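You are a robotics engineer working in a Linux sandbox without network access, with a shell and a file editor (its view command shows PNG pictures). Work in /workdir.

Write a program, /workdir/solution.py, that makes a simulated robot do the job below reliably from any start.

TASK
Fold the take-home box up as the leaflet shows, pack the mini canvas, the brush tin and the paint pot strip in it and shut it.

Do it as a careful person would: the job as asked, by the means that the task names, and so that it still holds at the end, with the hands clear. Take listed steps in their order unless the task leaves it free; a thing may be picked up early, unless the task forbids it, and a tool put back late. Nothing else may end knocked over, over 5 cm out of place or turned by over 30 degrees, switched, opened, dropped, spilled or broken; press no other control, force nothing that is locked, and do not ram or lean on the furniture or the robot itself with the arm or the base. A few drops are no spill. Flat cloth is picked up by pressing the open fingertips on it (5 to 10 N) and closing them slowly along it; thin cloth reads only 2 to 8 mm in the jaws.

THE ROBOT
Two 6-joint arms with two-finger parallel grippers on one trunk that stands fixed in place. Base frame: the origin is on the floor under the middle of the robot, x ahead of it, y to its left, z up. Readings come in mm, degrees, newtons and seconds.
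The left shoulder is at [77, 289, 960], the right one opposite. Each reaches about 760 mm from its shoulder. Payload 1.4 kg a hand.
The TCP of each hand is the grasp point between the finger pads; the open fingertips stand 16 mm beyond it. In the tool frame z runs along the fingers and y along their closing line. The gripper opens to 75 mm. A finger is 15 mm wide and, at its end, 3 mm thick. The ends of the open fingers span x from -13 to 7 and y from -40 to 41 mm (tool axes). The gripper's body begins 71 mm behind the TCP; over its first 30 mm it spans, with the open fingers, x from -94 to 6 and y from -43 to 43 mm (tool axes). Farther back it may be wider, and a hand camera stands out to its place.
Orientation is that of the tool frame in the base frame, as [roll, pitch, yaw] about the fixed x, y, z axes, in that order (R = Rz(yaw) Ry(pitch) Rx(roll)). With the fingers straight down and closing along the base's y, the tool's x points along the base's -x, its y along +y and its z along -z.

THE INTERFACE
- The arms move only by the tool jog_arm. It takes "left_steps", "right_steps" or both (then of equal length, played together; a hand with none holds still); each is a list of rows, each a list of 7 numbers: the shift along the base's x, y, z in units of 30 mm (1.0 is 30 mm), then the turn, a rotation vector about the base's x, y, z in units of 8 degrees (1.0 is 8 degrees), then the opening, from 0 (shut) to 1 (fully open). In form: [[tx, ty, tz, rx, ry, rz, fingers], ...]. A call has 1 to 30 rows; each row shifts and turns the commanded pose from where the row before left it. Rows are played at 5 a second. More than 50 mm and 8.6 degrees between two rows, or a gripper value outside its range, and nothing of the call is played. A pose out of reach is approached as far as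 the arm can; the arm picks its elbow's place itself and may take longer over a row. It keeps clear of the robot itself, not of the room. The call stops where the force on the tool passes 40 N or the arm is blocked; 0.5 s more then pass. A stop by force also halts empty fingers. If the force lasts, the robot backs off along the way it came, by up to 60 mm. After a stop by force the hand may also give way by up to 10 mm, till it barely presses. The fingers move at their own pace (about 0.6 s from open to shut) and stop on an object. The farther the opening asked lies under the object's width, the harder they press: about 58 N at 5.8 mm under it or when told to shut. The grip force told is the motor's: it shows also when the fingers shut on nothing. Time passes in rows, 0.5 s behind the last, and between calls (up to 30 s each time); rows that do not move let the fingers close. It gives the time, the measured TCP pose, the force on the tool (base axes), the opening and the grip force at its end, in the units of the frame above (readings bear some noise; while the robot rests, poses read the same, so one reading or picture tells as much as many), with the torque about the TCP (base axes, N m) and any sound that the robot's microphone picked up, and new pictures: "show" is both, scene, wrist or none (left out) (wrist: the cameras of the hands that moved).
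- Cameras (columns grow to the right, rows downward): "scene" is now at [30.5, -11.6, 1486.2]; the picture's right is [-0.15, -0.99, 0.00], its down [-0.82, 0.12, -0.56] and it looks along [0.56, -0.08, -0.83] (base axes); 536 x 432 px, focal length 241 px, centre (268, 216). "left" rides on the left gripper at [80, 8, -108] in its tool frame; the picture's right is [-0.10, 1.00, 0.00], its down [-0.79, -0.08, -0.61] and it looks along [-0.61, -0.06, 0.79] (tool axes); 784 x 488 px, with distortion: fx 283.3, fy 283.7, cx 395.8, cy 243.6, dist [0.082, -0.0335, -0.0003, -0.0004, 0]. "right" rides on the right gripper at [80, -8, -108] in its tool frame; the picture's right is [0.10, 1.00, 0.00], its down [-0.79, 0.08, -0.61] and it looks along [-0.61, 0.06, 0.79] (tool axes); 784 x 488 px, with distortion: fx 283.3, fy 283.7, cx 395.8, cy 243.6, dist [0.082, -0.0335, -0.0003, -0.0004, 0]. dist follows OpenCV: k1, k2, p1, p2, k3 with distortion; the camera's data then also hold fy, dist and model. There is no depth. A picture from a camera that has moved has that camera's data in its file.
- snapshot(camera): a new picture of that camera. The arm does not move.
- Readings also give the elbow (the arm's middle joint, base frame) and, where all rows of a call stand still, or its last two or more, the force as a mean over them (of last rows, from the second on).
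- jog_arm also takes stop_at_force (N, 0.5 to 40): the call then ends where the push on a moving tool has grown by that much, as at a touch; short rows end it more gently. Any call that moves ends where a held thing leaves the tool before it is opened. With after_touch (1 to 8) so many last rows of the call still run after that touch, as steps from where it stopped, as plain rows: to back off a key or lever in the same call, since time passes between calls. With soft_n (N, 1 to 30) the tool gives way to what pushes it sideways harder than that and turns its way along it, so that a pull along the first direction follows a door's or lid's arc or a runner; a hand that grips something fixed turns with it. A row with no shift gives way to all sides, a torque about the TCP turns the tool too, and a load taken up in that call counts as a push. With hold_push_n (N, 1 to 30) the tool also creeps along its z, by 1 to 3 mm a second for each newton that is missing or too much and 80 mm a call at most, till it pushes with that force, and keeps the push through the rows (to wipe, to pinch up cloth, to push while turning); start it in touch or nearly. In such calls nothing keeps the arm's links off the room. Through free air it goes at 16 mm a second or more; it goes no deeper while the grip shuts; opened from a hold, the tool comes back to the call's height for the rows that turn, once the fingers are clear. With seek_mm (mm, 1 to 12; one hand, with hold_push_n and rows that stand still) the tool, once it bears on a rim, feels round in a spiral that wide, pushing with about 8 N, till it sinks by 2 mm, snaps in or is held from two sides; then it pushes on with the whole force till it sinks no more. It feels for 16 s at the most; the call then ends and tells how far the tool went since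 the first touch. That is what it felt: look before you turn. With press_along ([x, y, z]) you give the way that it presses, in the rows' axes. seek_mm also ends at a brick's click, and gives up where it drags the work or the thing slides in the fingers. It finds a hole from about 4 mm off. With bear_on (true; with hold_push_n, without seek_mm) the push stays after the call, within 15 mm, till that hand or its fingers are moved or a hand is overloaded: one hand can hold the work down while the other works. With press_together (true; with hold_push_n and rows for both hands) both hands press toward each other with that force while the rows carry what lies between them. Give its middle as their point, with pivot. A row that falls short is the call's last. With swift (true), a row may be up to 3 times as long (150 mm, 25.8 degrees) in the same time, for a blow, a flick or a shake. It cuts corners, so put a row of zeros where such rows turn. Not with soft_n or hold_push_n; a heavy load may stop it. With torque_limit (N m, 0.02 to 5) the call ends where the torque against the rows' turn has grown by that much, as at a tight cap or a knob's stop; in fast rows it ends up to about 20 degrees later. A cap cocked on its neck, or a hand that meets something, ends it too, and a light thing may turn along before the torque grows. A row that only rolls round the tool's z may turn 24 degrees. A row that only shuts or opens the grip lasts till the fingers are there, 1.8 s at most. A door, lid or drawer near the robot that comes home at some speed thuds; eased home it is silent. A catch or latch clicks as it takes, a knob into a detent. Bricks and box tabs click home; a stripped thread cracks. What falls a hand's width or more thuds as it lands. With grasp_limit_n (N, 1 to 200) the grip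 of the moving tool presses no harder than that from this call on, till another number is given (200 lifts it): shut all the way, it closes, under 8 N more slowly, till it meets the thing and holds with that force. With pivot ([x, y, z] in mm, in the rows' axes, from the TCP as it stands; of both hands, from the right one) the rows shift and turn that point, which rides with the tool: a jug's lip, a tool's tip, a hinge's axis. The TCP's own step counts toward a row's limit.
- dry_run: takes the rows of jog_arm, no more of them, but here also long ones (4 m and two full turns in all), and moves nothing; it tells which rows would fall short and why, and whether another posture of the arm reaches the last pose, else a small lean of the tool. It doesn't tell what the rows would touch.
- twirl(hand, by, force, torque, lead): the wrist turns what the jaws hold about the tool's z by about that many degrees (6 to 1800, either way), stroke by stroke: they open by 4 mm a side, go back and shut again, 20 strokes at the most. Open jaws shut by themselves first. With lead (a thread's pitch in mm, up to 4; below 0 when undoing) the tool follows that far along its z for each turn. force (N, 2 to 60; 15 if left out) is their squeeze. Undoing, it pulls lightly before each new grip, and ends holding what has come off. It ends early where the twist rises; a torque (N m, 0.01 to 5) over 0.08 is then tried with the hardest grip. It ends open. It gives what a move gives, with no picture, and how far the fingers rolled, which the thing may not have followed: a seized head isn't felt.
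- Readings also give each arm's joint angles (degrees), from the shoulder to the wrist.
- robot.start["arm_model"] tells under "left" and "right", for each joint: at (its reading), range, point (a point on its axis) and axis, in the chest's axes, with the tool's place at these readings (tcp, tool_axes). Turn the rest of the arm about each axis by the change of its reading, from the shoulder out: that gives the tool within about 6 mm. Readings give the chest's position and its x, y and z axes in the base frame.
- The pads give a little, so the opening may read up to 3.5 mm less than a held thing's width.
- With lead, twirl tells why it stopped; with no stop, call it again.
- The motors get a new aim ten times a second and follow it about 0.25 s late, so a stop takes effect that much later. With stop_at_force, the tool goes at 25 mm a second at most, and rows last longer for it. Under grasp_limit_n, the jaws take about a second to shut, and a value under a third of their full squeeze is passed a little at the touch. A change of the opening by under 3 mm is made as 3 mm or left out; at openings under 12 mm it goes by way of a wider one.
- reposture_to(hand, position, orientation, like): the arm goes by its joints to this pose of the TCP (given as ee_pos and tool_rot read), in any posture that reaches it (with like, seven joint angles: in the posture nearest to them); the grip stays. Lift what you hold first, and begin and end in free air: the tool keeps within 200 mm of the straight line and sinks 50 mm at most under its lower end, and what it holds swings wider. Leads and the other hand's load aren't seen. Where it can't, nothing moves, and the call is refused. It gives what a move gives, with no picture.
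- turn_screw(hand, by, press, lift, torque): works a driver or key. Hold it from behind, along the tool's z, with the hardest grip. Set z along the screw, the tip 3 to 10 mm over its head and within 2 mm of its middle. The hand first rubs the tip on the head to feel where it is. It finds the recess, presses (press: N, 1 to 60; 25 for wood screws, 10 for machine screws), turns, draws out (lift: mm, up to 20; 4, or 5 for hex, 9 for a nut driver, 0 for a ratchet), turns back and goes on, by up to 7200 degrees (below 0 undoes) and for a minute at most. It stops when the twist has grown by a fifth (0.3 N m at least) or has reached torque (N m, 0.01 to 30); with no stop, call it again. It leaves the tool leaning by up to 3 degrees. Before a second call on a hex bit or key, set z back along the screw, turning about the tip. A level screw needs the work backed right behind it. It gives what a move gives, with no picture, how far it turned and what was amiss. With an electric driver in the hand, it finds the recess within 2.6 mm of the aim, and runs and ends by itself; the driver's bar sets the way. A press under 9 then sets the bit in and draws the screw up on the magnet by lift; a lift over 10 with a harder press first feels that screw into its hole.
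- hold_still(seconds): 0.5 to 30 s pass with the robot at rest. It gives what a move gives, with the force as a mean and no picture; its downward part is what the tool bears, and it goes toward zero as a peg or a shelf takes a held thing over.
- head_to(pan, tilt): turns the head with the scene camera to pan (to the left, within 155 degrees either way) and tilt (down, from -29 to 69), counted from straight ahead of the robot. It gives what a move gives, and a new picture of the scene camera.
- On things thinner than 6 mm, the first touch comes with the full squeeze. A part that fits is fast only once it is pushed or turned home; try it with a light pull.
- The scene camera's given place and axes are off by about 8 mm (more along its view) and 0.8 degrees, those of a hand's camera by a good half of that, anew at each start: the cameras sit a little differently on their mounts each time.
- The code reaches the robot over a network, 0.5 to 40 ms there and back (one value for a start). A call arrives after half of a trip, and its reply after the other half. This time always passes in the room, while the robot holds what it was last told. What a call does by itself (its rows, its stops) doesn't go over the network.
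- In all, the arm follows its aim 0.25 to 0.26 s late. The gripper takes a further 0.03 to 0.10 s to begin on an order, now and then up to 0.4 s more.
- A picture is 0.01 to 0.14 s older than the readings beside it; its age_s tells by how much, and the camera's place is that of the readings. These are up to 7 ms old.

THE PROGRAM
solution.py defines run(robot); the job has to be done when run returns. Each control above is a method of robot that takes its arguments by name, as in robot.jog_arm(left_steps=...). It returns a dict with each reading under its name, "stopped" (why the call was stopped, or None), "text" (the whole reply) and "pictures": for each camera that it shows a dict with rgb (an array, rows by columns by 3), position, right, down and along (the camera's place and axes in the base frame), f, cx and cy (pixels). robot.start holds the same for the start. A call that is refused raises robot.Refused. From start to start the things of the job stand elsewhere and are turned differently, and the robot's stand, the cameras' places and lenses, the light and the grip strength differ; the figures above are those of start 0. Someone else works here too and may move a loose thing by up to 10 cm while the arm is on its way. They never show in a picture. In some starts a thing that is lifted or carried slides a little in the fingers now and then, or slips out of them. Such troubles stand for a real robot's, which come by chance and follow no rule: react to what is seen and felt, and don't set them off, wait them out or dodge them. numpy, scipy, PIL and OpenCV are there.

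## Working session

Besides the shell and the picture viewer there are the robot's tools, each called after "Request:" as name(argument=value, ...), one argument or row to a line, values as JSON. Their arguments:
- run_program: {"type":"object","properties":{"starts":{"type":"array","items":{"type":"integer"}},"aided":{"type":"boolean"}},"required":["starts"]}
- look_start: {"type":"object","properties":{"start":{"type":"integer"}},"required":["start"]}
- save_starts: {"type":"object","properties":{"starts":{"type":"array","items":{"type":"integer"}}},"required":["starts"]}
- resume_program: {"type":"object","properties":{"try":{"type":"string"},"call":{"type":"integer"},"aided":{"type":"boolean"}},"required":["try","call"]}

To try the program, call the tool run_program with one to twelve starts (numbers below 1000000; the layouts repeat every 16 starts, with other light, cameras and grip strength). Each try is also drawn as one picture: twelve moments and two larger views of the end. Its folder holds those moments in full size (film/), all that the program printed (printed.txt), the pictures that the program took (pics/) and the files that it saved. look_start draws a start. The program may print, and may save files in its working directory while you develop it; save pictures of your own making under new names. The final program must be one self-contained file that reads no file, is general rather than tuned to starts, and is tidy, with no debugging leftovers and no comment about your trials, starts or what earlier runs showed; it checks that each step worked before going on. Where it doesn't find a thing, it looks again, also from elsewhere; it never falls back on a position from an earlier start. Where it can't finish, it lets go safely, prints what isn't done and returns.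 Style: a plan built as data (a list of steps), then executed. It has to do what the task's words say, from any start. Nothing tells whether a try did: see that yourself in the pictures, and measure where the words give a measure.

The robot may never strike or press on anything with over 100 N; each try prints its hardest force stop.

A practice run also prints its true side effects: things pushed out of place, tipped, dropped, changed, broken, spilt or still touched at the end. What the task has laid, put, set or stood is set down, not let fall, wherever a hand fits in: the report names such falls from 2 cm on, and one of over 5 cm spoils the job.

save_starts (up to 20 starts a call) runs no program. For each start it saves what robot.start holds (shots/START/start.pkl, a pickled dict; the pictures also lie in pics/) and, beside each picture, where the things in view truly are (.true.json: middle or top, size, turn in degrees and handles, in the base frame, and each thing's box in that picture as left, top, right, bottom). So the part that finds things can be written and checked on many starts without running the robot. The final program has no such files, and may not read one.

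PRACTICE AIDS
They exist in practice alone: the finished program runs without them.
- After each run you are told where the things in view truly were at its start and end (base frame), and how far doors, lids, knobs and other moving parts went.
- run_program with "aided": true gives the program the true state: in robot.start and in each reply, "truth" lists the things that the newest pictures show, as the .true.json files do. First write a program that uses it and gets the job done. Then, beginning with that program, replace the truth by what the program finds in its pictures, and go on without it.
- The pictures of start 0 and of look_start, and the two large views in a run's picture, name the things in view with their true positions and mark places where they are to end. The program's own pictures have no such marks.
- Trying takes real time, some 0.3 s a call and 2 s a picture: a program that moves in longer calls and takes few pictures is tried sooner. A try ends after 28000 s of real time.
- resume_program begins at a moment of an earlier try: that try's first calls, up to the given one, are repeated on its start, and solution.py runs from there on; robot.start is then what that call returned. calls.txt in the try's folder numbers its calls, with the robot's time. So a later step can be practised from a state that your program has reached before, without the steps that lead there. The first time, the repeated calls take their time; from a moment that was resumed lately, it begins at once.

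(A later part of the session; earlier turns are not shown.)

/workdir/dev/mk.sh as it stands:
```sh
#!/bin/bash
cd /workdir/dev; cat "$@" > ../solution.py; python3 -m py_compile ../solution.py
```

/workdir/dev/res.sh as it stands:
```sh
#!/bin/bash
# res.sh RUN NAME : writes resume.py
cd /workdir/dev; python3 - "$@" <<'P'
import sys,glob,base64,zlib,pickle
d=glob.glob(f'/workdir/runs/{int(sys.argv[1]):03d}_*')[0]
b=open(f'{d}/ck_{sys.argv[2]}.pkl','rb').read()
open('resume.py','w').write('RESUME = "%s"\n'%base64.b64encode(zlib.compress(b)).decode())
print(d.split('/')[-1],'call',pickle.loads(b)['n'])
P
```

```bash
cd /workdir && ls && ls dev && wc -l dev/*.py && cat mk.sh res.sh && cat dev/kin.py dev/cam.py dev/model.py
```

```text
__pycache__
dev
lay.py
pics
runs
shots
solution.py
start0
arm.py
base0.py
cal5.pkl
cam.py
devtools.py
e1.py
e2.py
e3.py
e4.py
e5.py
fit0.py
kin.py
load.py
mk.sh
model.py
res.sh
resume.py
sheet.py
t1.py
t10.py
t11.py
t2.py
t3.py
t4.py
t5.py
t6.py
t7.py
t8.py
t9.py
xp.py
  227 dev/arm.py
   85 dev/base0.py
   40 dev/cam.py
   59 dev/devtools.py
   16 dev/e1.py
   29 dev/e2.py
   53 dev/e3.py
   26 dev/e4.py
   25 dev/e5.py
   99 dev/fit0.py
   70 dev/kin.py
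   26 dev/load.py
   40 dev/model.py
    1 dev/resume.py
   24 dev/sheet.py
   16 dev/t1.py
    9 dev/t10.py
   12 dev/t11.py
   32 dev/t2.py
   12 dev/t3.py
   13 dev/t4.py
   18 dev/t5.py
   29 dev/t6.py
   31 dev/t7.py
   21 dev/t8.py
   37 dev/t9.py
   58 dev/xp.py
 1108 totalcat: mk.sh: No such file or directory
cat: res.sh: No such file or directory
```

```bash
cd /workdir && cat dev/fit0.py dev/arm.py
```

```text
from scipy.ndimage import map_coordinates

def inside(poly, pts):
    poly = np.asarray(poly, float)
    a, b = poly, np.roll(poly, -1, 0)
    x, y = pts[:, :1], pts[:, 1:2]
    with np.errstate(divide='ignore', invalid='ignore'):
        hit = ((a[:, 1] > y) != (b[:, 1] > y)) & (x < a[:, 0] + (y - a[:, 1]) * (b[:, 0] - a[:, 0]) / (b[:, 1] - a[:, 1]))
    return hit.sum(1) % 2 == 1

def flat_edges(step=4.0):
    P, N, S = [], [], []
    for name, (_, _, _, poly) in PANELS.items():
        poly = np.array(poly, float)
        for i, (a, b) in enumerate(zip(poly, np.roll(poly, -1, 0))):
            L = np.linalg.norm(b - a)
            if L < 8: continue
            n = np.array([b[1] - a[1], a[0] - b[0]]) / L
            k = max(1, int((L - 4) / step))
            for s in (np.arange(k) + .5) / k:
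                P.append(a + (b - a) * (2 + s * (L - 4)) / L); N.append(n); S.append((name, i))
    P, N = np.array(P), np.array(N)
    free = np.ones(len(P), bool)
    for name, (_, _, _, poly) in PANELS.items():
        for d in (1.0, 4.0):
            free &= ~inside(poly, P + d * N)
    return np.c_[P[free], np.full(free.sum(), CARD)], np.c_[N[free], np.zeros(free.sum())], [s for s, f in zip(S, free) if f]

FLAT_P, FLAT_N, FLAT_S = flat_edges()

def cardness(rgb):
    im = cv2.GaussianBlur(rgb.astype(np.float32), (0, 0), 0.8)
    return im

def match(cam, img, P, N, reach):
    uv = cam.project(P)
    T = np.cross(N, Z)
    t = cam.project(P + T) - uv
    n = np.stack([t[:, 1], -t[:, 0]], 1); n /= np.linalg.norm(n, axis=1, keepdims=True) + 1e-9
    n *= np.sign(np.sum(n * (cam.project(P + N) - uv), 1))[:, None]
    s = np.arange(-reach - 3, reach + 3.1, 0.5)
    pts = uv[:, None] + n[:, None] * s[None, :, None]
    prof = cv2.remap(img, pts[..., 0].astype(np.float32), pts[..., 1].astype(np.float32), cv2.INTER_LINEAR)
    g = prof[..., 1]
    step = g[:, :-4] - g[:, 4:]
    step = step[:, 4:-4]
    inn, out = prof[:, :-12], prof[:, 12:]
    warm = lambda c: (c[..., 0] - c[..., 2]) / (c[..., 0] + 10)
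    ok = (warm(inn) > 0.12) & (warm(out) > 0.12) & (inn[..., 1] > 1.2 * out[..., 1]) & (inn[..., 1] > 0.78 * inn[..., 0])
    sc = np.where(ok, step / (inn[..., 1] + 30), 0)
    i = np.clip(sc.argmax(1), 1, sc.shape[1] - 2); r = np.arange(len(i))
    a, b, c = step[r, i - 1], step[r, i], step[r, i + 1]
    sub = np.clip(0.5 * (a - c) / np.minimum(a - 2 * b + c, -1e-6), -1, 1)
    d = s[6:-6][i] + 0.5 * sub
    H, W = g.shape[0], 0
    good = (sc[r, i] > 0.08) & (uv[:, 0] > 6) & (uv[:, 1] > 6) & (uv[:, 0] < img.shape[1] - 6) & (uv[:, 1] < img.shape[0] - 6) & ((P - cam.t) @ cam.R[:, 2] > 20)
    m = uv + n * d[:, None]
    if getattr(cam, 'mask', None) is not None:
        for w in (uv, m):
            good &= map_coordinates(cam.mask, w.T[::-1], order=0, cval=1) == 0
    return m, n, good

def fit_cam(cam, Rb, tb, centre=None, reaches=(40, 30, 20, 12, 8, 5, 3, 3), sig=(5, 10)):
    img = cardness(cam.rgb)
    P, N = FLAT_P @ Rb.T + tb, FLAT_N @ Rb.T
    R0, t0 = cam.R.copy(), cam.t.copy()
    c = t0 if centre is None else centre
    def setx(x):
        Q = from_rotvec(x[:3]); cam.R = Q @ R0; cam.t = c + Q @ (t0 - c) + x[3:]
    x = np.zeros(6)
    prior = np.diag([1 / sig[0]] * 3 + [1 / sig[1]] * 3)
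    for reach in reaches:
        setx(x)
        m, n, good = match(cam, img, P, N, reach)
        m, n, Pg = m[good], n[good], P[good]
        for it in range(4):
            def res(x):
                setx(x); return np.sum((cam.project(Pg) - m) * n, 1)
            r = res(x)
            J = np.stack([(res(x + 0.01 * e) - r) / 0.01 for e in np.eye(6)], 1)
            s = max(0.5, reach / (2 + 2 * it))
            w = 1 / (1 + (r / s) ** 2) / s ** 2 * 0.2
            H = J.T @ (J * w[:, None]) + prior ** 2
            x = x - np.linalg.solve(H, J.T @ (w * r) + prior ** 2 @ x)
    r = res(x)
    return x, r, good, np.linalg.inv(H), m, n

def draw(cam, Rb, tb, angles={}, im=None, col=(255, 0, 0), sc=1):
    im = cam.rgb.copy() if im is None else im
    for name, (R, t) in frames(angles).items():
        poly = np.array(PANELS[name][3], float)
        pts = np.concatenate([np.linspace(a, b, 8) for a, b in zip(poly, np.roll(poly, -1, 0))])
        P = (np.c_[pts, np.full(len(pts), CARD)] @ R.T + t) @ Rb.T + tb
        uv = (cam.project(P) + .5) * sc - .5
        ok = ((P - cam.t) @ cam.R[:, 2] > 10) & (np.abs(uv).max(1) < 3000)
        for i in range(len(uv) - 1):
            if ok[i] and ok[i + 1]:
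                cv2.line(im, tuple(np.round(uv[i] * 16).astype(int)), tuple(np.round(uv[i + 1] * 16).astype(int)), col, 1, cv2.LINE_AA, 4)
    return im
HANDS = ('left', 'right')
TIP = np.array([2.0, 0.0, 16.0])
LINK_MASSES = (1.24, 0.85, 0.46, 0.35, 0.7)
ERROR_SIZE = np.r_[[2.5] * 6, [0.2, 0.15, 0.6], [1.0] * 3, [6.0] * 3, [0.08] * 6, [0.5] * 3]
ERROR_MEAN = np.r_[[0.0] * 6, [0.05, 0.0, 0.5], 0, 0, 0, 0, 0, 0, [0.2, 0.1, 0.05, 0.0, 0.1, 0.06], 0, 0, 0]

class Arm:
    def __init__(self, start, name):
        self.name = name
        self.kin = Kin(start, name)
        self.read(start)
        cam = Cam(start['pictures'][name])
        p, R = np.array(start[name + '_ee_pos']), rpy(start[name + '_tool_rot'])
        self.mount_R, self.mount_t = R.T @ cam.R, R.T @ (cam.t - p)
        self.cmd = (p, R)
        self.goal = self.q.copy()
        self.side = np.zeros(6)
        self.up = np.array([0.42, 0.9, 0.75, 0.9, 0.8, 0.7])
        self.down = -np.array([0.42, 1.1, 1.2, 0.9, 0.8, 0.7])
        self.q_cmd = self.q.copy()
        self.opening = 75.0
        self.error = ERROR_MEAN.copy()
        self.fix = np.zeros(6)
        self.seen = []

    def read(self, reply):
        self.q = self.kin.ik(np.array(reply[self.name + '_ee_pos']), rpy(reply[self.name + '_tool_rot']), np.array(reply[self.name + '_joint angles'])[USED], clip=False)[0]
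        self.gap = reply[self.name + '_finger_gap']
        self.force = np.array(reply[self.name + '_force'])

    def gravity(self, q):
        p, R, pts, axs = self.kin.chain(q)
        at = [(pts[1] + pts[2]) / 2, (pts[2] + pts[3]) / 2, (pts[3] + pts[4]) / 2, pts[5], p + R @ [-35, 0, -85]]
        moment = [sum(m * (c - pts[j]) for m, c in zip(LINK_MASSES[j - 1:], at[j - 1:])) for j in (1, 2, 3)]
        return np.array([0, *(np.cross(m, -0.00981 * Z) @ a for m, a in zip(moment, axs[1:4])), 0, 0])

    def drag(self, q):
        return np.array([1, 0.4 + 0.125 * abs(self.gravity(q)[1]), 1, 1, 1, 1])

    def joint_error(self, load, side, e):
        return e[:6] + np.r_[0, e[6:9], 0, 0] * load - e[15:21] * side

    def true(self, q=None, side=None, e=None, load=None, fixed=True):
        q = self.q if q is None else q
        e = self.error if e is None else e
        p, R = self.kin.fk(q + self.joint_error(self.gravity(q) if load is None else load, self.side if side is None else side, e))
        Q, base = from_rotvec(e[9:12]), self.kin.point[0]
        p, R = Q @ (p - base) + base + e[12:15], Q @ R
        return (p + self.fix[3:], from_rotvec(self.fix[:3]) @ R) if fixed else (p, R)

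    def solve(self, p, R, q0=None, side=None):
        q0 = self.goal if q0 is None else q0
        e = self.error
        Q, base = from_rotvec(e[9:12]), self.kin.point[0]
        off = self.joint_error(self.gravity(q0), 0 * q0 if side is None else side, e)
        q, miss = self.kin.ik(Q.T @ (p - self.fix[3:] - e[12:15] - base) + base, Q.T @ from_rotvec(-self.fix[:3]) @ R, q0 + off, clip=False)
        return q - self.joint_error(self.gravity(q - off), 0 * q0 if side is None else side, e), miss

    def margin(self, q):
        return np.min(np.minimum(q - self.kin.range[:, 0], self.kin.range[:, 1] - q) - [0, 0, 8, 0, 0, 0])

    def camera(self, pic):
        cam = Cam(pic)
        p, R = self.true()
        cam.R, cam.t = R @ from_rotvec(self.error[21:]) @ self.mount_R, p + R @ self.mount_t
        cam.mask = hand_mask(cam, p, R, self.gap)
        return cam

    def learn(self, cam, cov):
        p, R = self.true()
        self.seen.append((self.q.copy(), self.side.copy(), self.gravity(self.q), cam.R.copy(), cam.t.copy(), cov))
        self.refit()

    def miss(self, obs, e):
        q, side, load, Rc, tc, cov = obs
        p, R = self.true(q, side, e, load, fixed=False)
        Q = Rc @ (R @ from_rotvec(e[21:]) @ self.mount_R).T
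        return np.r_[rotvec(Q), tc - p - Q @ R @ self.mount_t]

    def refit(self):
        obs = self.seen[-14:]
        white = [np.linalg.inv(np.linalg.cholesky(2 * o[5] + np.diag([0.25] * 3 + [1.0] * 3) ** 2)) for o in obs]
        def res(e):
            return np.concatenate([w @ self.miss(o, e) for o, w in zip(obs, white)] + [(e - ERROR_MEAN) / ERROR_SIZE])
        e = self.error
        for _ in range(2):
            r = res(e)
            J = np.stack([(res(e + 0.01 * d) - r) / 0.01 for d in np.eye(len(e))], 1)
            w = np.r_[1 / np.sqrt(1 + (r[:-len(e)] / 2) ** 2), np.ones(len(e))]
            e = e - np.linalg.solve(J.T @ (J * w[:, None]), J.T @ (w * r))
        self.error = e

FINGER_PARTS = [
    [(7, 0, 16), (7, 1.6, 16), (-3, 0, 16), (-3, 1.6, 16), (7, 0, -4), (7, 5, -4), (-23, 0, -4), (-23, 5, -4)],
    [(7, 0, -4), (7, 5, -4), (-23, 0, -4), (-23, 5, -4), (7, 0, -45), (7, 23, -45), (-64, 0, -45), (-64, 23, -45)],
    [(7, 0, -45), (7, 24, -45), (-64, 0, -45), (-64, 24, -45), (7, 0, -66), (7, 27, -66), (-80, 0, -66), (-80, 27, -66)],
    [(8, -40, -60), (8, 27, -60), (-80, -40, -60), (-80, 27, -60), (8, -40, -72), (8, 27, -72), (-80, -40, -72), (-80, 27, -72)],
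]
BODY_PART = [(x, y, z) for x in (8, -94) for y in (-45, 45) for z in (-70, -150)]

def hand_parts(gap):
    parts = [(np.array(part, float) + [0, gap / 2, 0]) * [1, s, 1] for part in FINGER_PARTS for s in (1, -1)]
    return parts + [np.array(BODY_PART, float)]

def hand_mask(cam, p, R, gap, grow=4):
    mask = np.zeros(cam.rgb.shape[:2], np.uint8)
    for part in hand_parts(gap):
        uv = cam.project(part @ R.T + p)
        cv2.fillConvexPoly(mask, cv2.convexHull(np.clip(uv, -3000, 3000).astype(np.int32)), 1)
    return cv2.dilate(mask, np.ones((2 * grow + 1,) * 2, np.uint8))

def between(a, b, s):
    return a[0] + s * (b[0] - a[0]), from_rotvec(s * rotvec(b[1] @ a[1].T)) @ a[1]

class Rig:
    def __init__(self, robot):
        self.robot = robot
        self.reply = robot.start
        self.arm = {h: Arm(robot.start, h) for h in HANDS}

    def take(self, reply):
        self.reply = reply
        for arm in self.arm.values():
            arm.read(reply)

    def joint_path(self, arm, way, speed):
        """way: list of (p, R[, opening]); gives joint goals and openings, one for each row."""
        pose, q, opening, out = arm.true(arm.goal, 0 * arm.goal), arm.goal, arm.opening, []
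        for p, R, *rest in way:
            n = int(np.ceil(max(0.1, np.linalg.norm(p - pose[0]) / speed, np.linalg.norm(rotvec(R @ pose[1].T)) / min(6.0, 2 + speed / 5))))
            new = rest[0] if rest else opening
            for i in range(1, n + 1):
                q, miss = arm.solve(*between(pose, (p, R), i / n), q)
                if miss > 1 or arm.margin(q) < 0.5:
                    raise Trouble(f'the {arm.name} hand cannot reach {np.round(p)} {np.round(q)}')
                out.append((q, new))
            pose, opening = (p, R), new
        return out

    def play(self, paths, show=None, **options):
        n = max(len(path) for path in paths.values())
        rows = {h: [] for h in paths}
        for i in range(n):
            steps = {}
            for h, path in paths.items():
                arm = self.arm[h]
                q, arm.opening = path[min(i, len(path) - 1)]
                arm.side = np.clip(arm.side + (q - arm.goal) / 0.05, -1, 1)
                arm.goal = q
                lead = np.where(arm.side > 0, arm.up, -arm.down) * arm.side * arm.drag(q) + arm.error[15:21] * arm.side
                arm.q_cmd = np.clip(q + lead, arm.kin.range[:, 0] + 0.4, arm.kin.range[:, 1] - 0.4)
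                p, R = arm.kin.fk(arm.q_cmd)
                steps[h] = np.r_[(p - arm.cmd[0]) / 30, rotvec(R @ arm.cmd[1].T) / 8]
                arm.cmd = (p, R)
            k = int(np.ceil(max(0.1, *(max(np.linalg.norm(s[:3]) / 1.6, np.linalg.norm(s[3:]) / 1.05) for s in steps.values()))))
            for h, s in steps.items():
                rows[h] += [[*map(float, s / k), float(np.clip(self.arm[h].opening / 75, 0, 1))]] * k
        n = len(rows[h])
        for i in range(0, n, 30):
            args = {h + '_steps': r[i:i + 30] for h, r in rows.items()}
            if show and i + 30 >= n:
                args['show'] = show
            self.take(self.robot.jog_arm(**args, **options))
            if self.reply['stopped'] or 'out of reach' in self.reply['text']:
                for h in paths:
                    self.resync(self.arm[h])
                return False
        return True

    def resync(self, arm):
        arm.goal, arm.q_cmd, arm.side = arm.q.copy(), arm.q.copy(), np.zeros(6)
        arm.cmd = arm.kin.fk(arm.q)

    def move(self, ways, speed=30, settle=0, **options):
        paths = {h: self.joint_path(self.arm[h], way, speed) for h, way in ways.items()}
        n = max(len(path) for path in paths.values()) + (4 if settle else 0)
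        ok = self.play({h: path + path[-1:] * (n - len(path)) for h, path in paths.items()}, **options)
        for _ in range(settle if ok else 0):
            if not self.settle(list(ways)):
                break
        return ok

    def go(self, h, p, R, *opening, **options):
        return self.move({h: [(np.array(p, float), R, *opening)]}, **options)

    def settle(self, hands, within=1.2):
        paths = {}
        for h in hands:
            arm = self.arm[h]
            lead = (arm.q_cmd - arm.q) / arm.drag(arm.q)
            arm.up += 0.7 * np.where(arm.side > 0.99, np.clip(lead, 0.2, 2.2) - arm.up, 0)
            arm.down += 0.7 * np.where(arm.side < -0.99, np.clip(lead, -2.2, -0.2) - arm.down, 0)
            want, have = arm.true(arm.goal, 0 * arm.goal), arm.true()
            if np.linalg.norm(want[0] - have[0]) > within:
                off = arm.goal - (arm.q - arm.error[15:21] * arm.side)
                arm.side = np.where(np.abs(off) > 0.12, np.sign(off), arm.side)
                paths[h] = [(arm.goal, arm.opening)] * 4
        return bool(paths) and self.play(paths)

    def picture(self, name):
        pic = self.robot.snapshot(camera=name)['pictures'][name]
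        return self.arm[name].camera(pic) if name in HANDS else Cam(pic)

def tool(along, camera_side):
    z = unit(along)
    x = unit(np.array(camera_side, float) - z * (z @ camera_side))
    return np.c_[x, np.cross(z, x), z]

class Trouble(Exception):
    pass

def find_tips(cam, p, R, gap):
    out = []
    for s in (1, -1):
        u = cam.project(p + R @ [7, s * (gap / 2 + 1), 16])
        x0, y0 = int(u[0]) - 30, int(u[1]) - 35
        w = cv2.resize(cam.rgb[y0:y0 + 80, x0:x0 + 60, 0].astype(np.float32), None, fx=4, fy=4, interpolation=cv2.INTER_CUBIC)
        _, label = cv2.connectedComponents((w < (np.percentile(w, 3) + np.percentile(w, 70)) / 2).astype(np.uint8))
        if not label[-1].any():
            return None
        ys, xs = np.nonzero(label == np.bincount(label[-1][label[-1] > 0]).argmax())
        top = ys.min()
        out.append([x0 + (xs[(ys >= top + 2) & (ys < top + 6)].mean() + 0.5) / 4 - 0.5, y0 + top / 4 - 0.5])
    r = cam.ray(np.array(out)) @ R
    A, span = np.c_[r[0], -r[1]], np.array([0, gap + 2.0, 0])
    k = np.linalg.lstsq(A, span, rcond=None)[0]
    return np.array([7, 0, 16]) - (r[0] * k[0] + r[1] * k[1]) / 2 if np.linalg.norm(A @ k - span) < 3 else None
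```

```bash
cd /workdir && cat dev/devtools.py dev/xp.py dev/e4.py dev/e5.py dev/load.py dev/sheet.py
```

```text
import pickle, os
np.set_printoptions(suppress=True, precision=1, linewidth=200)
class Spy:
    """dev only: logs every call."""
    def __init__(self, robot):
        self.robot, self.start, self.Refused = robot, robot.start, robot.Refused
        self.log, self.n, self.truth, self.rig = [], 0, {}, None
        self.see(robot.start)
    def see(self, r):
        for t in r.get('truth', []) or []:
            self.truth[t['name'].replace('take-home box ', '')] = dict(t, n=self.n)
    def __getattr__(self, name):
        f = getattr(self.robot, name)
        def call(**kw):
            r = f(**kw)
            self.n += 1
            self.see(r)
            extra = [l for l in r['text'].split('\n') if not l.startswith(('time_s', 'left_', 'right_', 'chest', 'head', 'left joints', 'right joints', 'truth', 'taken'))]
            if r['stopped'] or extra: print('   !', self.n, r['stopped'], extra)
            d = {k: v for k, v in r.items() if k != 'text'}
            d.update(n=self.n, call=name, kw=kw)
            if self.rig is not None:
                d['arms'] = {h: dict(goal=a.goal.copy(), side=a.side.copy(), q_cmd=a.q_cmd.copy(), error=a.error.copy(), fix=a.fix.copy(), mount_t=a.mount_t.copy(), q=a.q.copy(), gap=a.gap) for h, a in self.rig.arm.items()}
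            self.log.append(d)
            return r
        return call
    def ckpt(self, name, **extra):
        import copy
        st = dict(n=self.n, truth=self.truth, extra=extra, arms={h: {k: (vars(v) if k == 'kin' else v) for k, v in vars(a).items()} for h, a in self.rig.arm.items()})
        pickle.dump(st, open(f'ck_{name}.pkl', 'wb'))
        print('CKPT', name, self.n)
    def save(self):
        pickle.dump(self.log, open('log.pkl', 'wb'))
    def angles(self):
        names = {'right side': 'sideN', 'left side': 'sideF', 'right front ear': 'fearN', 'left front ear': 'fearF', 'right back ear': 'bearN', 'left back ear': 'bearF', 'front wall': 'front', 'wall top': 'top', 'inner wall': 'inner', 'back wall': 'back', 'lid': 'lid', 'lid flap': 'flap', 'right lid wing': 'wingN', 'left lid wing': 'wingF'}
        return {v: self.truth[k]['now'] for k, v in names.items() if k in self.truth}
    def state(self):
        b = self.truth['take-home box']
        a = self.angles()
        return f"box {b['centre']} {b['yaw']} tilt {b['tilt']} " + ' '.join(f'{k}={v:.0f}' for k, v in a.items() if abs(v) > 0.6)
    def box(self):
        b = self.truth['take-home box']
        return rot(Z, b['yaw']), np.array([b['centre'][0], b['centre'][1], TABLE])

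def begin(robot):
    spy = Spy(robot)
    if 'RESUME' in globals():
        import base64, zlib
        st = pickle.loads(zlib.decompress(base64.b64decode(RESUME)))
        rig = Rig.__new__(Rig); rig.robot, rig.reply, rig.arm = spy, robot.start, {}
        for h, v in st['arms'].items():
            a = Arm.__new__(Arm); vars(a).update(v)
            k = Kin.__new__(Kin); vars(k).update(v['kin']); a.kin = k
            rig.arm[h] = a
        spy.n = st['n']; spy.truth = {**st['truth'], **spy.truth}; spy.extra = st['extra']
    else:
        rig = Rig(spy)
    spy.rig = rig
    return spy, rig
def pit(a, az=0, roll=0):
    return rot(Z, az) @ rot(Y, -a) @ DOWN @ rot(Z, roll)

def tell(rig, h, tag=''):
    a = rig.arm[h]
    p, R = a.true(); pg, Rg = a.true(a.goal, 0 * a.goal)
    Rb, tb = rig.robot.box()
    print(f"{rig.robot.n:3d} {tag} {h[0]} tip={Rb.T @ (p + R @ TIP - tb)} e={Rb.T @ (p - pg)} F={Rb.T @ a.force} g={a.gap}")

def register(arm, pic, Rb, tb, first=False):
    cam = arm.camera(pic)
    p, R = arm.true()
    R0, t0, best = cam.R, cam.t, None
    for w in ([[0, 0, 0]] + ([[0, 0, 4], [0, 0, -4], [3, 0, 0], [-3, 0, 0]] if first else [])):
        Q = from_rotvec(w); cam.R, cam.t = Q @ R0, p + Q @ (t0 - p)
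        x, r, good, C, m, n = fit_cam(cam, Rb, tb, p, reaches=(40, 30, 20, 12, 8, 5, 3, 3) if first else (16, 10, 6, 3, 3))
        sc = (np.abs(r) < .8).sum()
        if best is None or sc > best[0]: best = (sc, cam.R, cam.t, C, x, good.sum())
    sc, cam.R, cam.t, C, x, n = best
    if sc < 60: print('  reg', arm.name, x, sc, n)
    arm.learn(cam, C)

def calibrate(rig, Rb, tb):
    B = lambda x, y, z: tb + Rb @ [x, y, z]
    for h in ('right', 'left'):
        arm = rig.arm[h]
        s = 1 if h == 'left' else -1
        az = lambda p: np.degrees(np.arctan2(p[1] - 300 * s, p[0] - 60))
        views = [((20, 100, 100), 10, 0), ((60, 0, 80), 25, 70), ((20, 30, 80), 15, -70), ((80, 60, 90), -10, 0)] if h == 'right' else [((20, 0, 100), 20, 30), ((20, -60, 80), 25, 90), ((60, -60, 80), 15, -30), ((80, -30, 90), 0, 30)]
        shots = []
        for i, (at, tilt, roll) in enumerate(views):
            p = B(*at)
            rig.go(h, p, pit(tilt, az(p), roll * (1 if h == 'right' else -1)), settle=1)
            shots.append((arm.q.copy(), arm.side.copy(), rig.robot.snapshot(camera=h)['pictures'][h]))
        cam = arm.camera(shots[-1][2]); cam.rgb = np.max([s[2]['rgb'] for s in shots], 0)
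        arm.mount_t = find_tips(cam, *arm.true(), arm.gap); print(h, arm.mount_t)
        for i, (arm.q, arm.side, pic) in enumerate(shots):
            register(arm, pic, Rb, tb, i == 0)
        rig.go(h, [280, 300 * s, 900], pit(10))

class Hands:
    def __init__(self, rig, Rb, tb):
        self.rig, self.Rb, self.tb = rig, Rb, tb
    def P(self, tip, R, *g):
        R = self.Rb @ R
        return (self.tb + self.Rb @ np.array(tip, float) - R @ TIP, R, *g)
    def go(self, h, way, tag=None, **kw):
        self.rig.move({h: [self.P(*w) for w in way]}, **kw)
        if tag is not None:
            tell(self.rig, h, tag)
            if 'show' in kw: print('      ', self.rig.robot.state())
    def look(self, cam='scene'):
        self.rig.picture(cam); print('      ', self.rig.robot.state())

def lean(deg, toward):
    """fingers down, tilted so that they point `toward` (box axes)"""
    a = np.radians(deg)
    return np.sin(a) * unit([*toward, 0]) - np.cos(a) * Z
def run(robot):
    spy, rig = begin(robot)
    try:
        Rb, tb = spy.box()
        rig.move({h: [(np.array([280., 300 * s, 900]), pit(10))] for h, s in (('left', 1), ('right', -1))})
        calibrate(rig, Rb, tb)
        spy.ckpt('cal')
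        H = Hands(rig, Rb, tb)
        RL = tool(lean(35, (-0.3, 1)), [1, -0.3, 0])
        RL = tool(lean(30, (-0.3, 1)), [0.3, -1, 0])
        H.go('left', [((-20, -70, 60), RL, 75), ((-20, -70, 15), RL)], 'above', settle=1)
        for z in (2, -12):
            H.go('left', [((-20, -70, z), RL)], 'press', speed=8)
        H.look('left')
        RR = tool(lean(20, (-1, -0.5)), [0, 1, 0])
        H.go('right', [((152, 40, 60), RR, 0), ((152, 40, 12), RR)], 'above', settle=1)
        H.go('right', [((152, 40, -4), RR)], 'table', speed=8, show='wrist')
        spy.ckpt('ready')
        H.go('right', [((130, 40, -4), RR)], 'edge', speed=8, show='wrist')
        arc = lambda a, r: (86.4 + r * np.cos(np.radians(a)), 40, 1.4 + r * np.sin(np.radians(a)))
        H.go('right', [(arc(a, 43), RR) for a in (5, 15)], 'arc15', speed=6, show='wrist')
        H.go('right', [(arc(a, 43), RR) for a in (25, 35, 45)], 'arc45', speed=6, show='wrist')
        H.go('right', [(arc(a, 43), RR) for a in (60, 75, 88)], 'arc90', speed=6, show='both')
        H.go('right', [((150, 40, 70), RR)], 'off', speed=10, show='both')
    finally:
        spy.save()
def run(robot):
    spy, rig = begin(robot)
    try:
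        Rb, tb = spy.box()
        H = Hands(rig, Rb, tb)
        RR = tool(lean(20, (-1, -0.5)), [0, 1, 0])
        RL = tool(lean(30, (-0.3, 1)), [0.3, -1, 0])
        H.go('left', [((-20, -70, -28), RL)], 'press', speed=8)
        H.go('right', [((152, 40, 12), RR)], speed=8)
        RR = tool(lean(0, (-1, 0)), [0, 1, 0])
        H.go('right', [((145, 20, 12), RR)], 'up', settle=1)
        H.go('right', [((145, 20, 1), RR)], 'touch', speed=3)
        for x in (135, 125, 115):
            H.go('right', [((x, 20, 1), RR)], 'edge', speed=4)
        spy.ckpt('edge')
        for z in (4, 7, 10, 14):
            H.go('right', [((115, 20, z), RR)], 'lift', speed=2, show='wrist')
        H.go('right', [((110, 20, 30), RR)], 'lift', speed=4, show='wrist')
        spy.ckpt('a45')
        H.go('right', [((88, 20, 36), RR)], 'lift', speed=4, show='wrist')
        spy.ckpt('a90')
        H.go('right', [((150, 20, 70), RR)], 'off', speed=10, show='wrist')
        rig.robot.hold_still(seconds=10); H.look('right')
    finally:
        spy.save()
import os,glob,pickle,sys
D=os.path.dirname(os.path.abspath('/workdir/dev/x'))
for f in ('kin','cam','model','fit0','arm'): exec(open(f'{D}/{f}.py').read())
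np.set_printoptions(suppress=True,precision=2,linewidth=200)
def rundir(n): return glob.glob(f'/workdir/runs/{n:03d}_*')[0]
def log(n): return pickle.load(open(rundir(n)+'/log.pkl','rb'))
def tile(ims,cols,out='/workdir/pics/a.png'):
    h=max(i.shape[0] for i in ims);w=max(i.shape[1] for i in ims)
    W=np.zeros((h*((len(ims)+cols-1)//cols),w*cols,3),np.uint8)
    for i,im in enumerate(ims): W[(i//cols)*h:(i//cols)*h+im.shape[0],(i%cols)*w:(i%cols)*w+im.shape[1]]=im
    cv2.imwrite(out,W[...,::-1])
def arms(run,name):
    st=pickle.load(open(rundir(run)+f'/ck_{name}.pkl','rb')); out={}
    for h,v in st['arms'].items():
        a=Arm.__new__(Arm); vars(a).update(v); k=Kin.__new__(Kin); vars(k).update(v['kin']); a.kin=k; out[h]=a
    return out
NAMES={'right side': 'sideN', 'left side': 'sideF', 'right front ear': 'fearN', 'left front ear': 'fearF', 'right back ear': 'bearN', 'left back ear': 'bearF', 'front wall': 'front', 'wall top': 'top', 'inner wall': 'inner', 'back wall': 'back', 'lid': 'lid', 'lid flap': 'flap', 'right lid wing': 'wingN', 'left lid wing': 'wingF'}
def replay(run,A):
    T={}
    for d in log(run):
        for t in d.get('truth') or []: T[t['name'].replace('take-home box ','')]=t
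        for h,a in A.items():
            vars(a).update({k:v for k,v in d['arms'][h].items()})
            if h+'_ee_pos' in d: a.read(d)
        b=T.get('take-home box')
        yield d,(rot(Z,b['yaw']),np.array([*b['centre'][:2],TABLE])) if b else None,{v:T[k]['now'] for k,v in NAMES.items() if k in T}
import sys,glob
from PIL import Image, ImageDraw
def sheet(files,out,cols=2,scale=1.0,crop=None):
    ims=[]
    for f in files:
        im=Image.open(f).convert('RGB')
        if 'left' in f.split('/')[-1] or 'right' in f.split('/')[-1]: im=im.rotate(180)
        if crop: im=im.crop(crop)
        im=im.resize((int(im.width*scale),int(im.height*scale)),Image.LANCZOS)
        ImageDraw.Draw(im).text((3,3),f.split('/')[-1][:-4],fill=(255,0,0))
        ims.append(im)
    w=max(i.width for i in ims);h=max(i.height for i in ims)
    W=Image.new('RGB',(w*cols,h*((len(ims)+cols-1)//cols)))
    for i,im in enumerate(ims): W.paste(im,((i%cols)*w,(i//cols)*h))
    W.save(out)
if __name__=='__main__':
    run=glob.glob(f'/workdir/runs/{int(sys.argv[1]):03d}_*')[0]
    cols=int(sys.argv[2]); sc=float(sys.argv[3])
    fs=[]
    for a in sys.argv[4:]:
        if a=='all': fs+=sorted(glob.glob(run+'/pics/*.png'))
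        elif a.isdigit(): fs+=sorted(glob.glob(run+f'/pics/{int(a):03d}_*.png'))
        else: fs+=sorted(glob.glob(run+f'/pics/*{a}*.png'))
    sheet(fs,'/workdir/pics/a.png',cols,sc)
```

```bash
cd /workdir/dev && cat mk.sh res.sh && cat kin.py cam.py model.py; ls /workdir/runs /workdir/start0/pics /workdir/runs/011*; cat /workdir/shots/3/pics/*scene*.true.json 2>/dev/null | head -c 5000
```

```text
#!/bin/bash
cd /workdir/dev; cat "$@" > ../solution.py; python3 -m py_compile ../solution.py
#!/bin/bash
# res.sh RUN NAME : writes resume.py
cd /workdir/dev; python3 - "$@" <<'P'
import sys,glob,base64,zlib,pickle
d=glob.glob(f'/workdir/runs/{int(sys.argv[1]):03d}_*')[0]
b=open(f'{d}/ck_{sys.argv[2]}.pkl','rb').read()
open('resume.py','w').write('RESUME = "%s"\n'%base64.b64encode(zlib.compress(b)).decode())
print(d.split('/')[-1],'call',pickle.loads(b)['n'])
P
import numpy as np
from scipy.spatial.transform import Rotation as Rot

def unit(v):
    v = np.asarray(v, float)
    return v / np.linalg.norm(v)

def rot(axis, deg):
    x, y, z = unit(axis)
    a = np.radians(deg)
    K = np.array([[0, -z, y], [z, 0, -x], [-y, x, 0]])
    return np.eye(3) + np.sin(a) * K + (1 - np.cos(a)) * K @ K

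def rpy(r):
    return Rot.from_euler('xyz', r, degrees=True).as_matrix()

def rotvec(R):
    return Rot.from_matrix(R).as_rotvec(degrees=True)

def from_rotvec(w):
    return Rot.from_rotvec(w, degrees=True).as_matrix()

DOWN = np.diag([-1.0, 1.0, -1.0])
X, Y, Z = np.eye(3)
USED = [0, 1, 3, 4, 5, 6]

class Kin:
    def __init__(self, start, hand):
        m = start['arm_model'][hand]
        chest = np.array(start['chest position'], float)
        self.at = np.array(m['at'])[USED]
        self.range = np.array(m['range'])[USED]
        self.point = np.array(m['point'])[USED] + chest
        self.axis = np.array([unit(m['axis'][i]) for i in USED])
        self.tcp = np.array(m['tcp']) + chest
        u, _, v = np.linalg.svd(np.array(m['tool_axes']).T)
        self.axes = u @ v

    def chain(self, q):
        R, t = np.eye(3), np.zeros(3)
        points, axes = [], []
        for p, a, d in zip(self.point, self.axis, q - self.at):
            points.append(R @ p + t)
            axes.append(R @ a)
            Q = rot(a, d)
            t = R @ (p - Q @ p) + t
            R = R @ Q
        return R @ self.tcp + t, R @ self.axes, np.array(points), np.array(axes)

    def fk(self, q):
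        return self.chain(np.asarray(q, float))[:2]

    def jac(self, q):
        p, R, pts, axs = self.chain(np.asarray(q, float))
        return np.vstack([np.cross(axs, p - pts).T * np.pi / 180, axs.T])

    def ik(self, p, R, q0=None, clip=True):
        q = np.array(self.at if q0 is None else q0, float)
        W = np.array([1, 1, 1, 3, 3, 3.0])
        for _ in range(60):
            p1, R1, pts, axs = self.chain(q)
            e = np.r_[p - p1, rotvec(R @ R1.T)] * W
            if np.linalg.norm(e) < 0.02:
                break
            J = np.vstack([np.cross(axs, p1 - pts).T * np.pi / 180, axs.T]) * W[:, None]
            d = np.linalg.solve(J.T @ J + 0.01 * np.eye(6), J.T @ e)
            q = q + d * min(1, 20 / np.abs(d).max())
            if clip:
                q = np.clip(q, self.range[:, 0], self.range[:, 1])
        return q, np.linalg.norm(e)
import cv2

class Cam:
    def __init__(self, pic):
        self.rgb = np.asarray(pic['rgb'])
        self.t = np.array(pic['position'], float)
        u, _, v = np.linalg.svd(np.array([pic['right'], pic['down'], pic['along']], float).T)
        self.R = u @ v
        self.f = np.array([pic['f'], pic.get('fy', pic['f'])], float)
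        self.c = np.array([pic['cx'], pic['cy']], float)
        self.k = np.array(pic.get('dist', np.zeros(5)), float)

    def lens(self, p):
        x, y = p[..., 0] / p[..., 2], p[..., 1] / p[..., 2]
        r2 = x * x + y * y
        s = np.minimum(r2, 2.6)
        g = 1 + s * (self.k[0] + s * (self.k[1] + s * self.k[4]))
        u = x * g + 2 * self.k[2] * x * y + self.k[3] * (r2 + 2 * x * x)
        v = y * g + self.k[2] * (r2 + 2 * y * y) + 2 * self.k[3] * x * y
        return np.stack([u, v], -1) * self.f + self.c

    def project(self, P):
        p = (np.asarray(P, float) - self.t) @ self.R
        p[..., 2] = np.maximum(p[..., 2], 1.0)
        return self.lens(p)

    def ray(self, uv):
        uv = np.asarray(uv, float)
        p = np.concatenate([(uv - self.c) / self.f, np.ones(uv.shape[:-1] + (1,))], -1)
        for _ in range(15):
            p[..., :2] += (uv - self.lens(p)) / self.f
        return p @ self.R.T

    def on_plane(self, uv, z):
        d = self.ray(uv)
        return self.t + d * ((z - self.t[2]) / d[..., 2:3])

    def warp(self, P, img=None):
        uv = self.project(P).astype(np.float32)
        return cv2.remap(self.rgb if img is None else img, uv[..., 0], uv[..., 1], cv2.INTER_LINEAR)
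TABLE = 730.0
CARD = 2.8

def mirrored(half):
    return half + [(-x, y) for x, y in half[::-1]]

def make_panels():
    """name: (parent, hinge point, hinge axis, outline in the flat blank)."""
    p = {
        'base': (None, (0, 0), (0, 0), mirrored([(86.4, -91.6), (86.4, 91.6)])),
        'front': ('base', (0, -91.6), (-1, 0), mirrored([(87.4, -144.6), (87.4, -91.6)])),
        'top': ('front', (0, -144.6), (-1, 0), mirrored([(83.3, -151.4), (83.3, -144.6)])),
        'inner': ('top', (0, -151.4), (-1, 0), mirrored([(30.8, -200.6), (31.5, -203.4), (63.8, -203.4), (64.5, -200.6), (81, -200.6), (83.3, -151.4)])),
        'back': ('base', (0, 91.6), (1, 0), mirrored([(87, 91.6), (87, 144.4)])),
        'lid': ('back', (0, 144.4), (1, 0), mirrored([(82.5, 144.4), (82.5, 316)])),
        'flap': ('lid', (0, 316), (1, 0), mirrored([(76.5, 316), (66, 361)])),
    }
    for n, s in (('N', 1), ('F', -1)):
        def half(points):
            return [(s * x, y) for x, y in points][::s]
        p['side' + n] = ('base', (s * 86.4, 0), (0, -s), half([(86.4, -88), (139.7, -88), (139.7, 88), (86.4, 88)]))
        p['fear' + n] = ('side' + n, (0, -88.2), (-1, 0), half([(89, -147.2), (128.5, -147.2), (138, -126.5), (138, -88), (89, -88)]))
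        p['bear' + n] = ('side' + n, (0, 88.2), (1, 0), half([(89, 88), (138, 88), (138, 126), (128.5, 146.5), (89, 146.5)]))
        p['wing' + n] = ('lid', (s * 82.5, 0), (0, -s), half([(82.5, 147.5), (99.5, 155.5), (113, 172), (126, 197), (126, 287), (82.5, 309)]))
    return p

PANELS = make_panels()

def frames(angles):
    """Where each panel's flat coordinates lie in the box's frame: name -> (R, t)."""
    out = {}
    for name, (parent, point, axis, _) in PANELS.items():
        if parent is None:
            out[name] = (np.eye(3), np.zeros(3))
            continue
        R, t = out[parent]
        Q = rot([*axis, 0], angles.get(name, 0.0))
        h = np.array([*point, CARD / 2])
        out[name] = (R @ Q, R @ (h - Q @ h) + t)
    return out
/workdir/runs:
002_start1
003_start3
004_start3
005_start3
006_start3
007_start3
008_start3
009_start3
010_start3
011_start3

/workdir/runs/011_start3:
calls.txt
ck_a45.pkl
ck_a90.pkl
ck_edge.pkl
film
film.png
log.pkl
pics
printed.txt
solution.py

/workdir/start0/pics:
000_left.json
000_left.png
000_right.json
000_right.png
000_scene.json
000_scene.png
{"time_s": 0.0, "things": [{"name": "take-home box", "centre": [417.0, -124.0, 731.0], "size": [173.0, 183.0, 3.0], "yaw": 177.0, "tilt": 0, "foot_top_z": [730.0, 733.0], "box": [298, 187, 358, 242]}, {"name": "mini canvas", "centre": [399.0, 162.0, 738.0], "size": [70.0, 50.0, 16.0], "yaw": -160.0, "tilt": 0, "foot_top_z": [730.0, 746.0], "box": [234, 195, 252, 218]}, {"name": "take-home box inside", "top": [417.0, -126.0, 733.0], "size": [146.0, 146.0], "yaw": 177.0}, {"name": "brush tin", "centre": [417.0, 246.0, 738.0], "size": [100.0, 36.0, 16.0], "yaw": 3.0, "tilt": 0, "foot_top_z": [730.0, 746.0], "box": [212, 185, 227, 213]}, {"name": "paint pot strip", "centre": [281.0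, 88.0, 739.0], "size": [112.0, 26.0, 18.0], "yaw": -134.0, "tilt": 0, "foot_top_z": [730.0, 748.0], "box": [246, 226, 273, 257]}, {"name": "take-home box inner wall", "centre": [427.0, 54.0, 731.0], "handles": [[428.0, 72.0, 731.0]], "moves": "turns", "axis": [1.0, -0.05, 0.0], "pivot": [425.0, 27.0, 731.0], "now": -0.0, "shut_open": [90.0, 0.0], "box": [264, 183, 288, 227]}, {"name": "take-home box right side", "centre": [304.0, -118.0, 731.0], "moves": "turns", "axis": [0.05, 1.0, 0.0], "pivot": [331.0, -119.0, 731.0], "now": 0.0, "shut_open": [90.0, 0.0], "box": [296, 232, 354, 258]}, {"name": "take-home box wall top", "centre": [425.0, 24.0, 731.0], "moves": "turns", "axis": [1.0, -0.05, 0.0], "pivot": [425.0, 21.0, 731.0], "now": -0.0, "shut_open": [90.0, 0.0], "box": [279, 185, 289, 228]}, {"name": "take-home box right front ear", "centre": [311.0, 0.0, 731.0], "handles": [[316.0, 22.0, 731.0]], "moves": "turns", "axis": [1.0, -0.05, 0.0], "pivot": [308.0, -30.0, 731.0], "now": -0.0, "shut_open": [90.0, 0.0], "box": [278, 229, 298, 246]}, {"name": "take-home box front wall", "centre": [423.0, -6.0, 731.0], "moves": "turns", "axis": [1.0, -0.05, 0.0], "pivot": [422.0, -32.0, 731.0], "now": -0.0, "shut_open": [90.0, 0.0], "box": [281, 184, 305, 232]}, {"name": "take-home box right back ear", "centre": [298.0, -235.0, 731.0], "handles": [[301.0, -258.0, 731.0]], "moves": "turns", "axis": [-1.0, 0.05, 0.0], "pivot": [299.0, -206.0, 731.0], "now": 0.0, "shut_open": [90.0, 0.0], "box": [354, 242, 374, 260]}, {"name": "take-home box back wall", "centre": [411.0, -242.0, 731.0], "moves": "turns", "axis": [-1.0, 0.05, 0.0], "pivot": [412.0, -215.0, 731.0], "now": -0.0, "shut_open": [90.0, 0.0], "box": [355, 195, 373, 245]}, {"name": "take-home box left front ear", "centre":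 [536.0, -12.0, 731.0], "handles": [[527.0, 11.0, 731.0]], "moves": "turns", "axis": [1.0, -0.05, 0.0], "pivot": [535.0, -42.0, 731.0], "now": -0.0, "shut_open": [90.0, 0.0], "box": [289, 173, 307, 186]}, {"name": "take-home box left side", "centre": [530.0, -130.0, 731.0], "moves": "turns", "axis": [-0.05, -1.0, 0.0], "pivot": [504.0, -128.0, 731.0], "now": 0.0, "shut_open": [90.0, 0.0], "box": [305, 174, 357, 195]}, {"name": "box leaflet", "centre": [657.0, 44.0, 863.0], "size": [420.0, 193.0, 265.0], "yaw": -90.0, "tilt": 0, "foot_top_z": [730.0, 995.0], "box": [229, 72, 354, 178]}, {"name": "take-home box right lid wing", "centre": [302.0, -353.0, 731.0], "handles": [[285.0, -364.0, 731.0]], "moves": "turns", "axis": [0.05, 1.0, 0.0], "pivot": [323.0, -350.0, 731.0], "now": 0.0, "shut_open": [90.0, 0.0], "box": [374, 244, 428, 266]}]}
```

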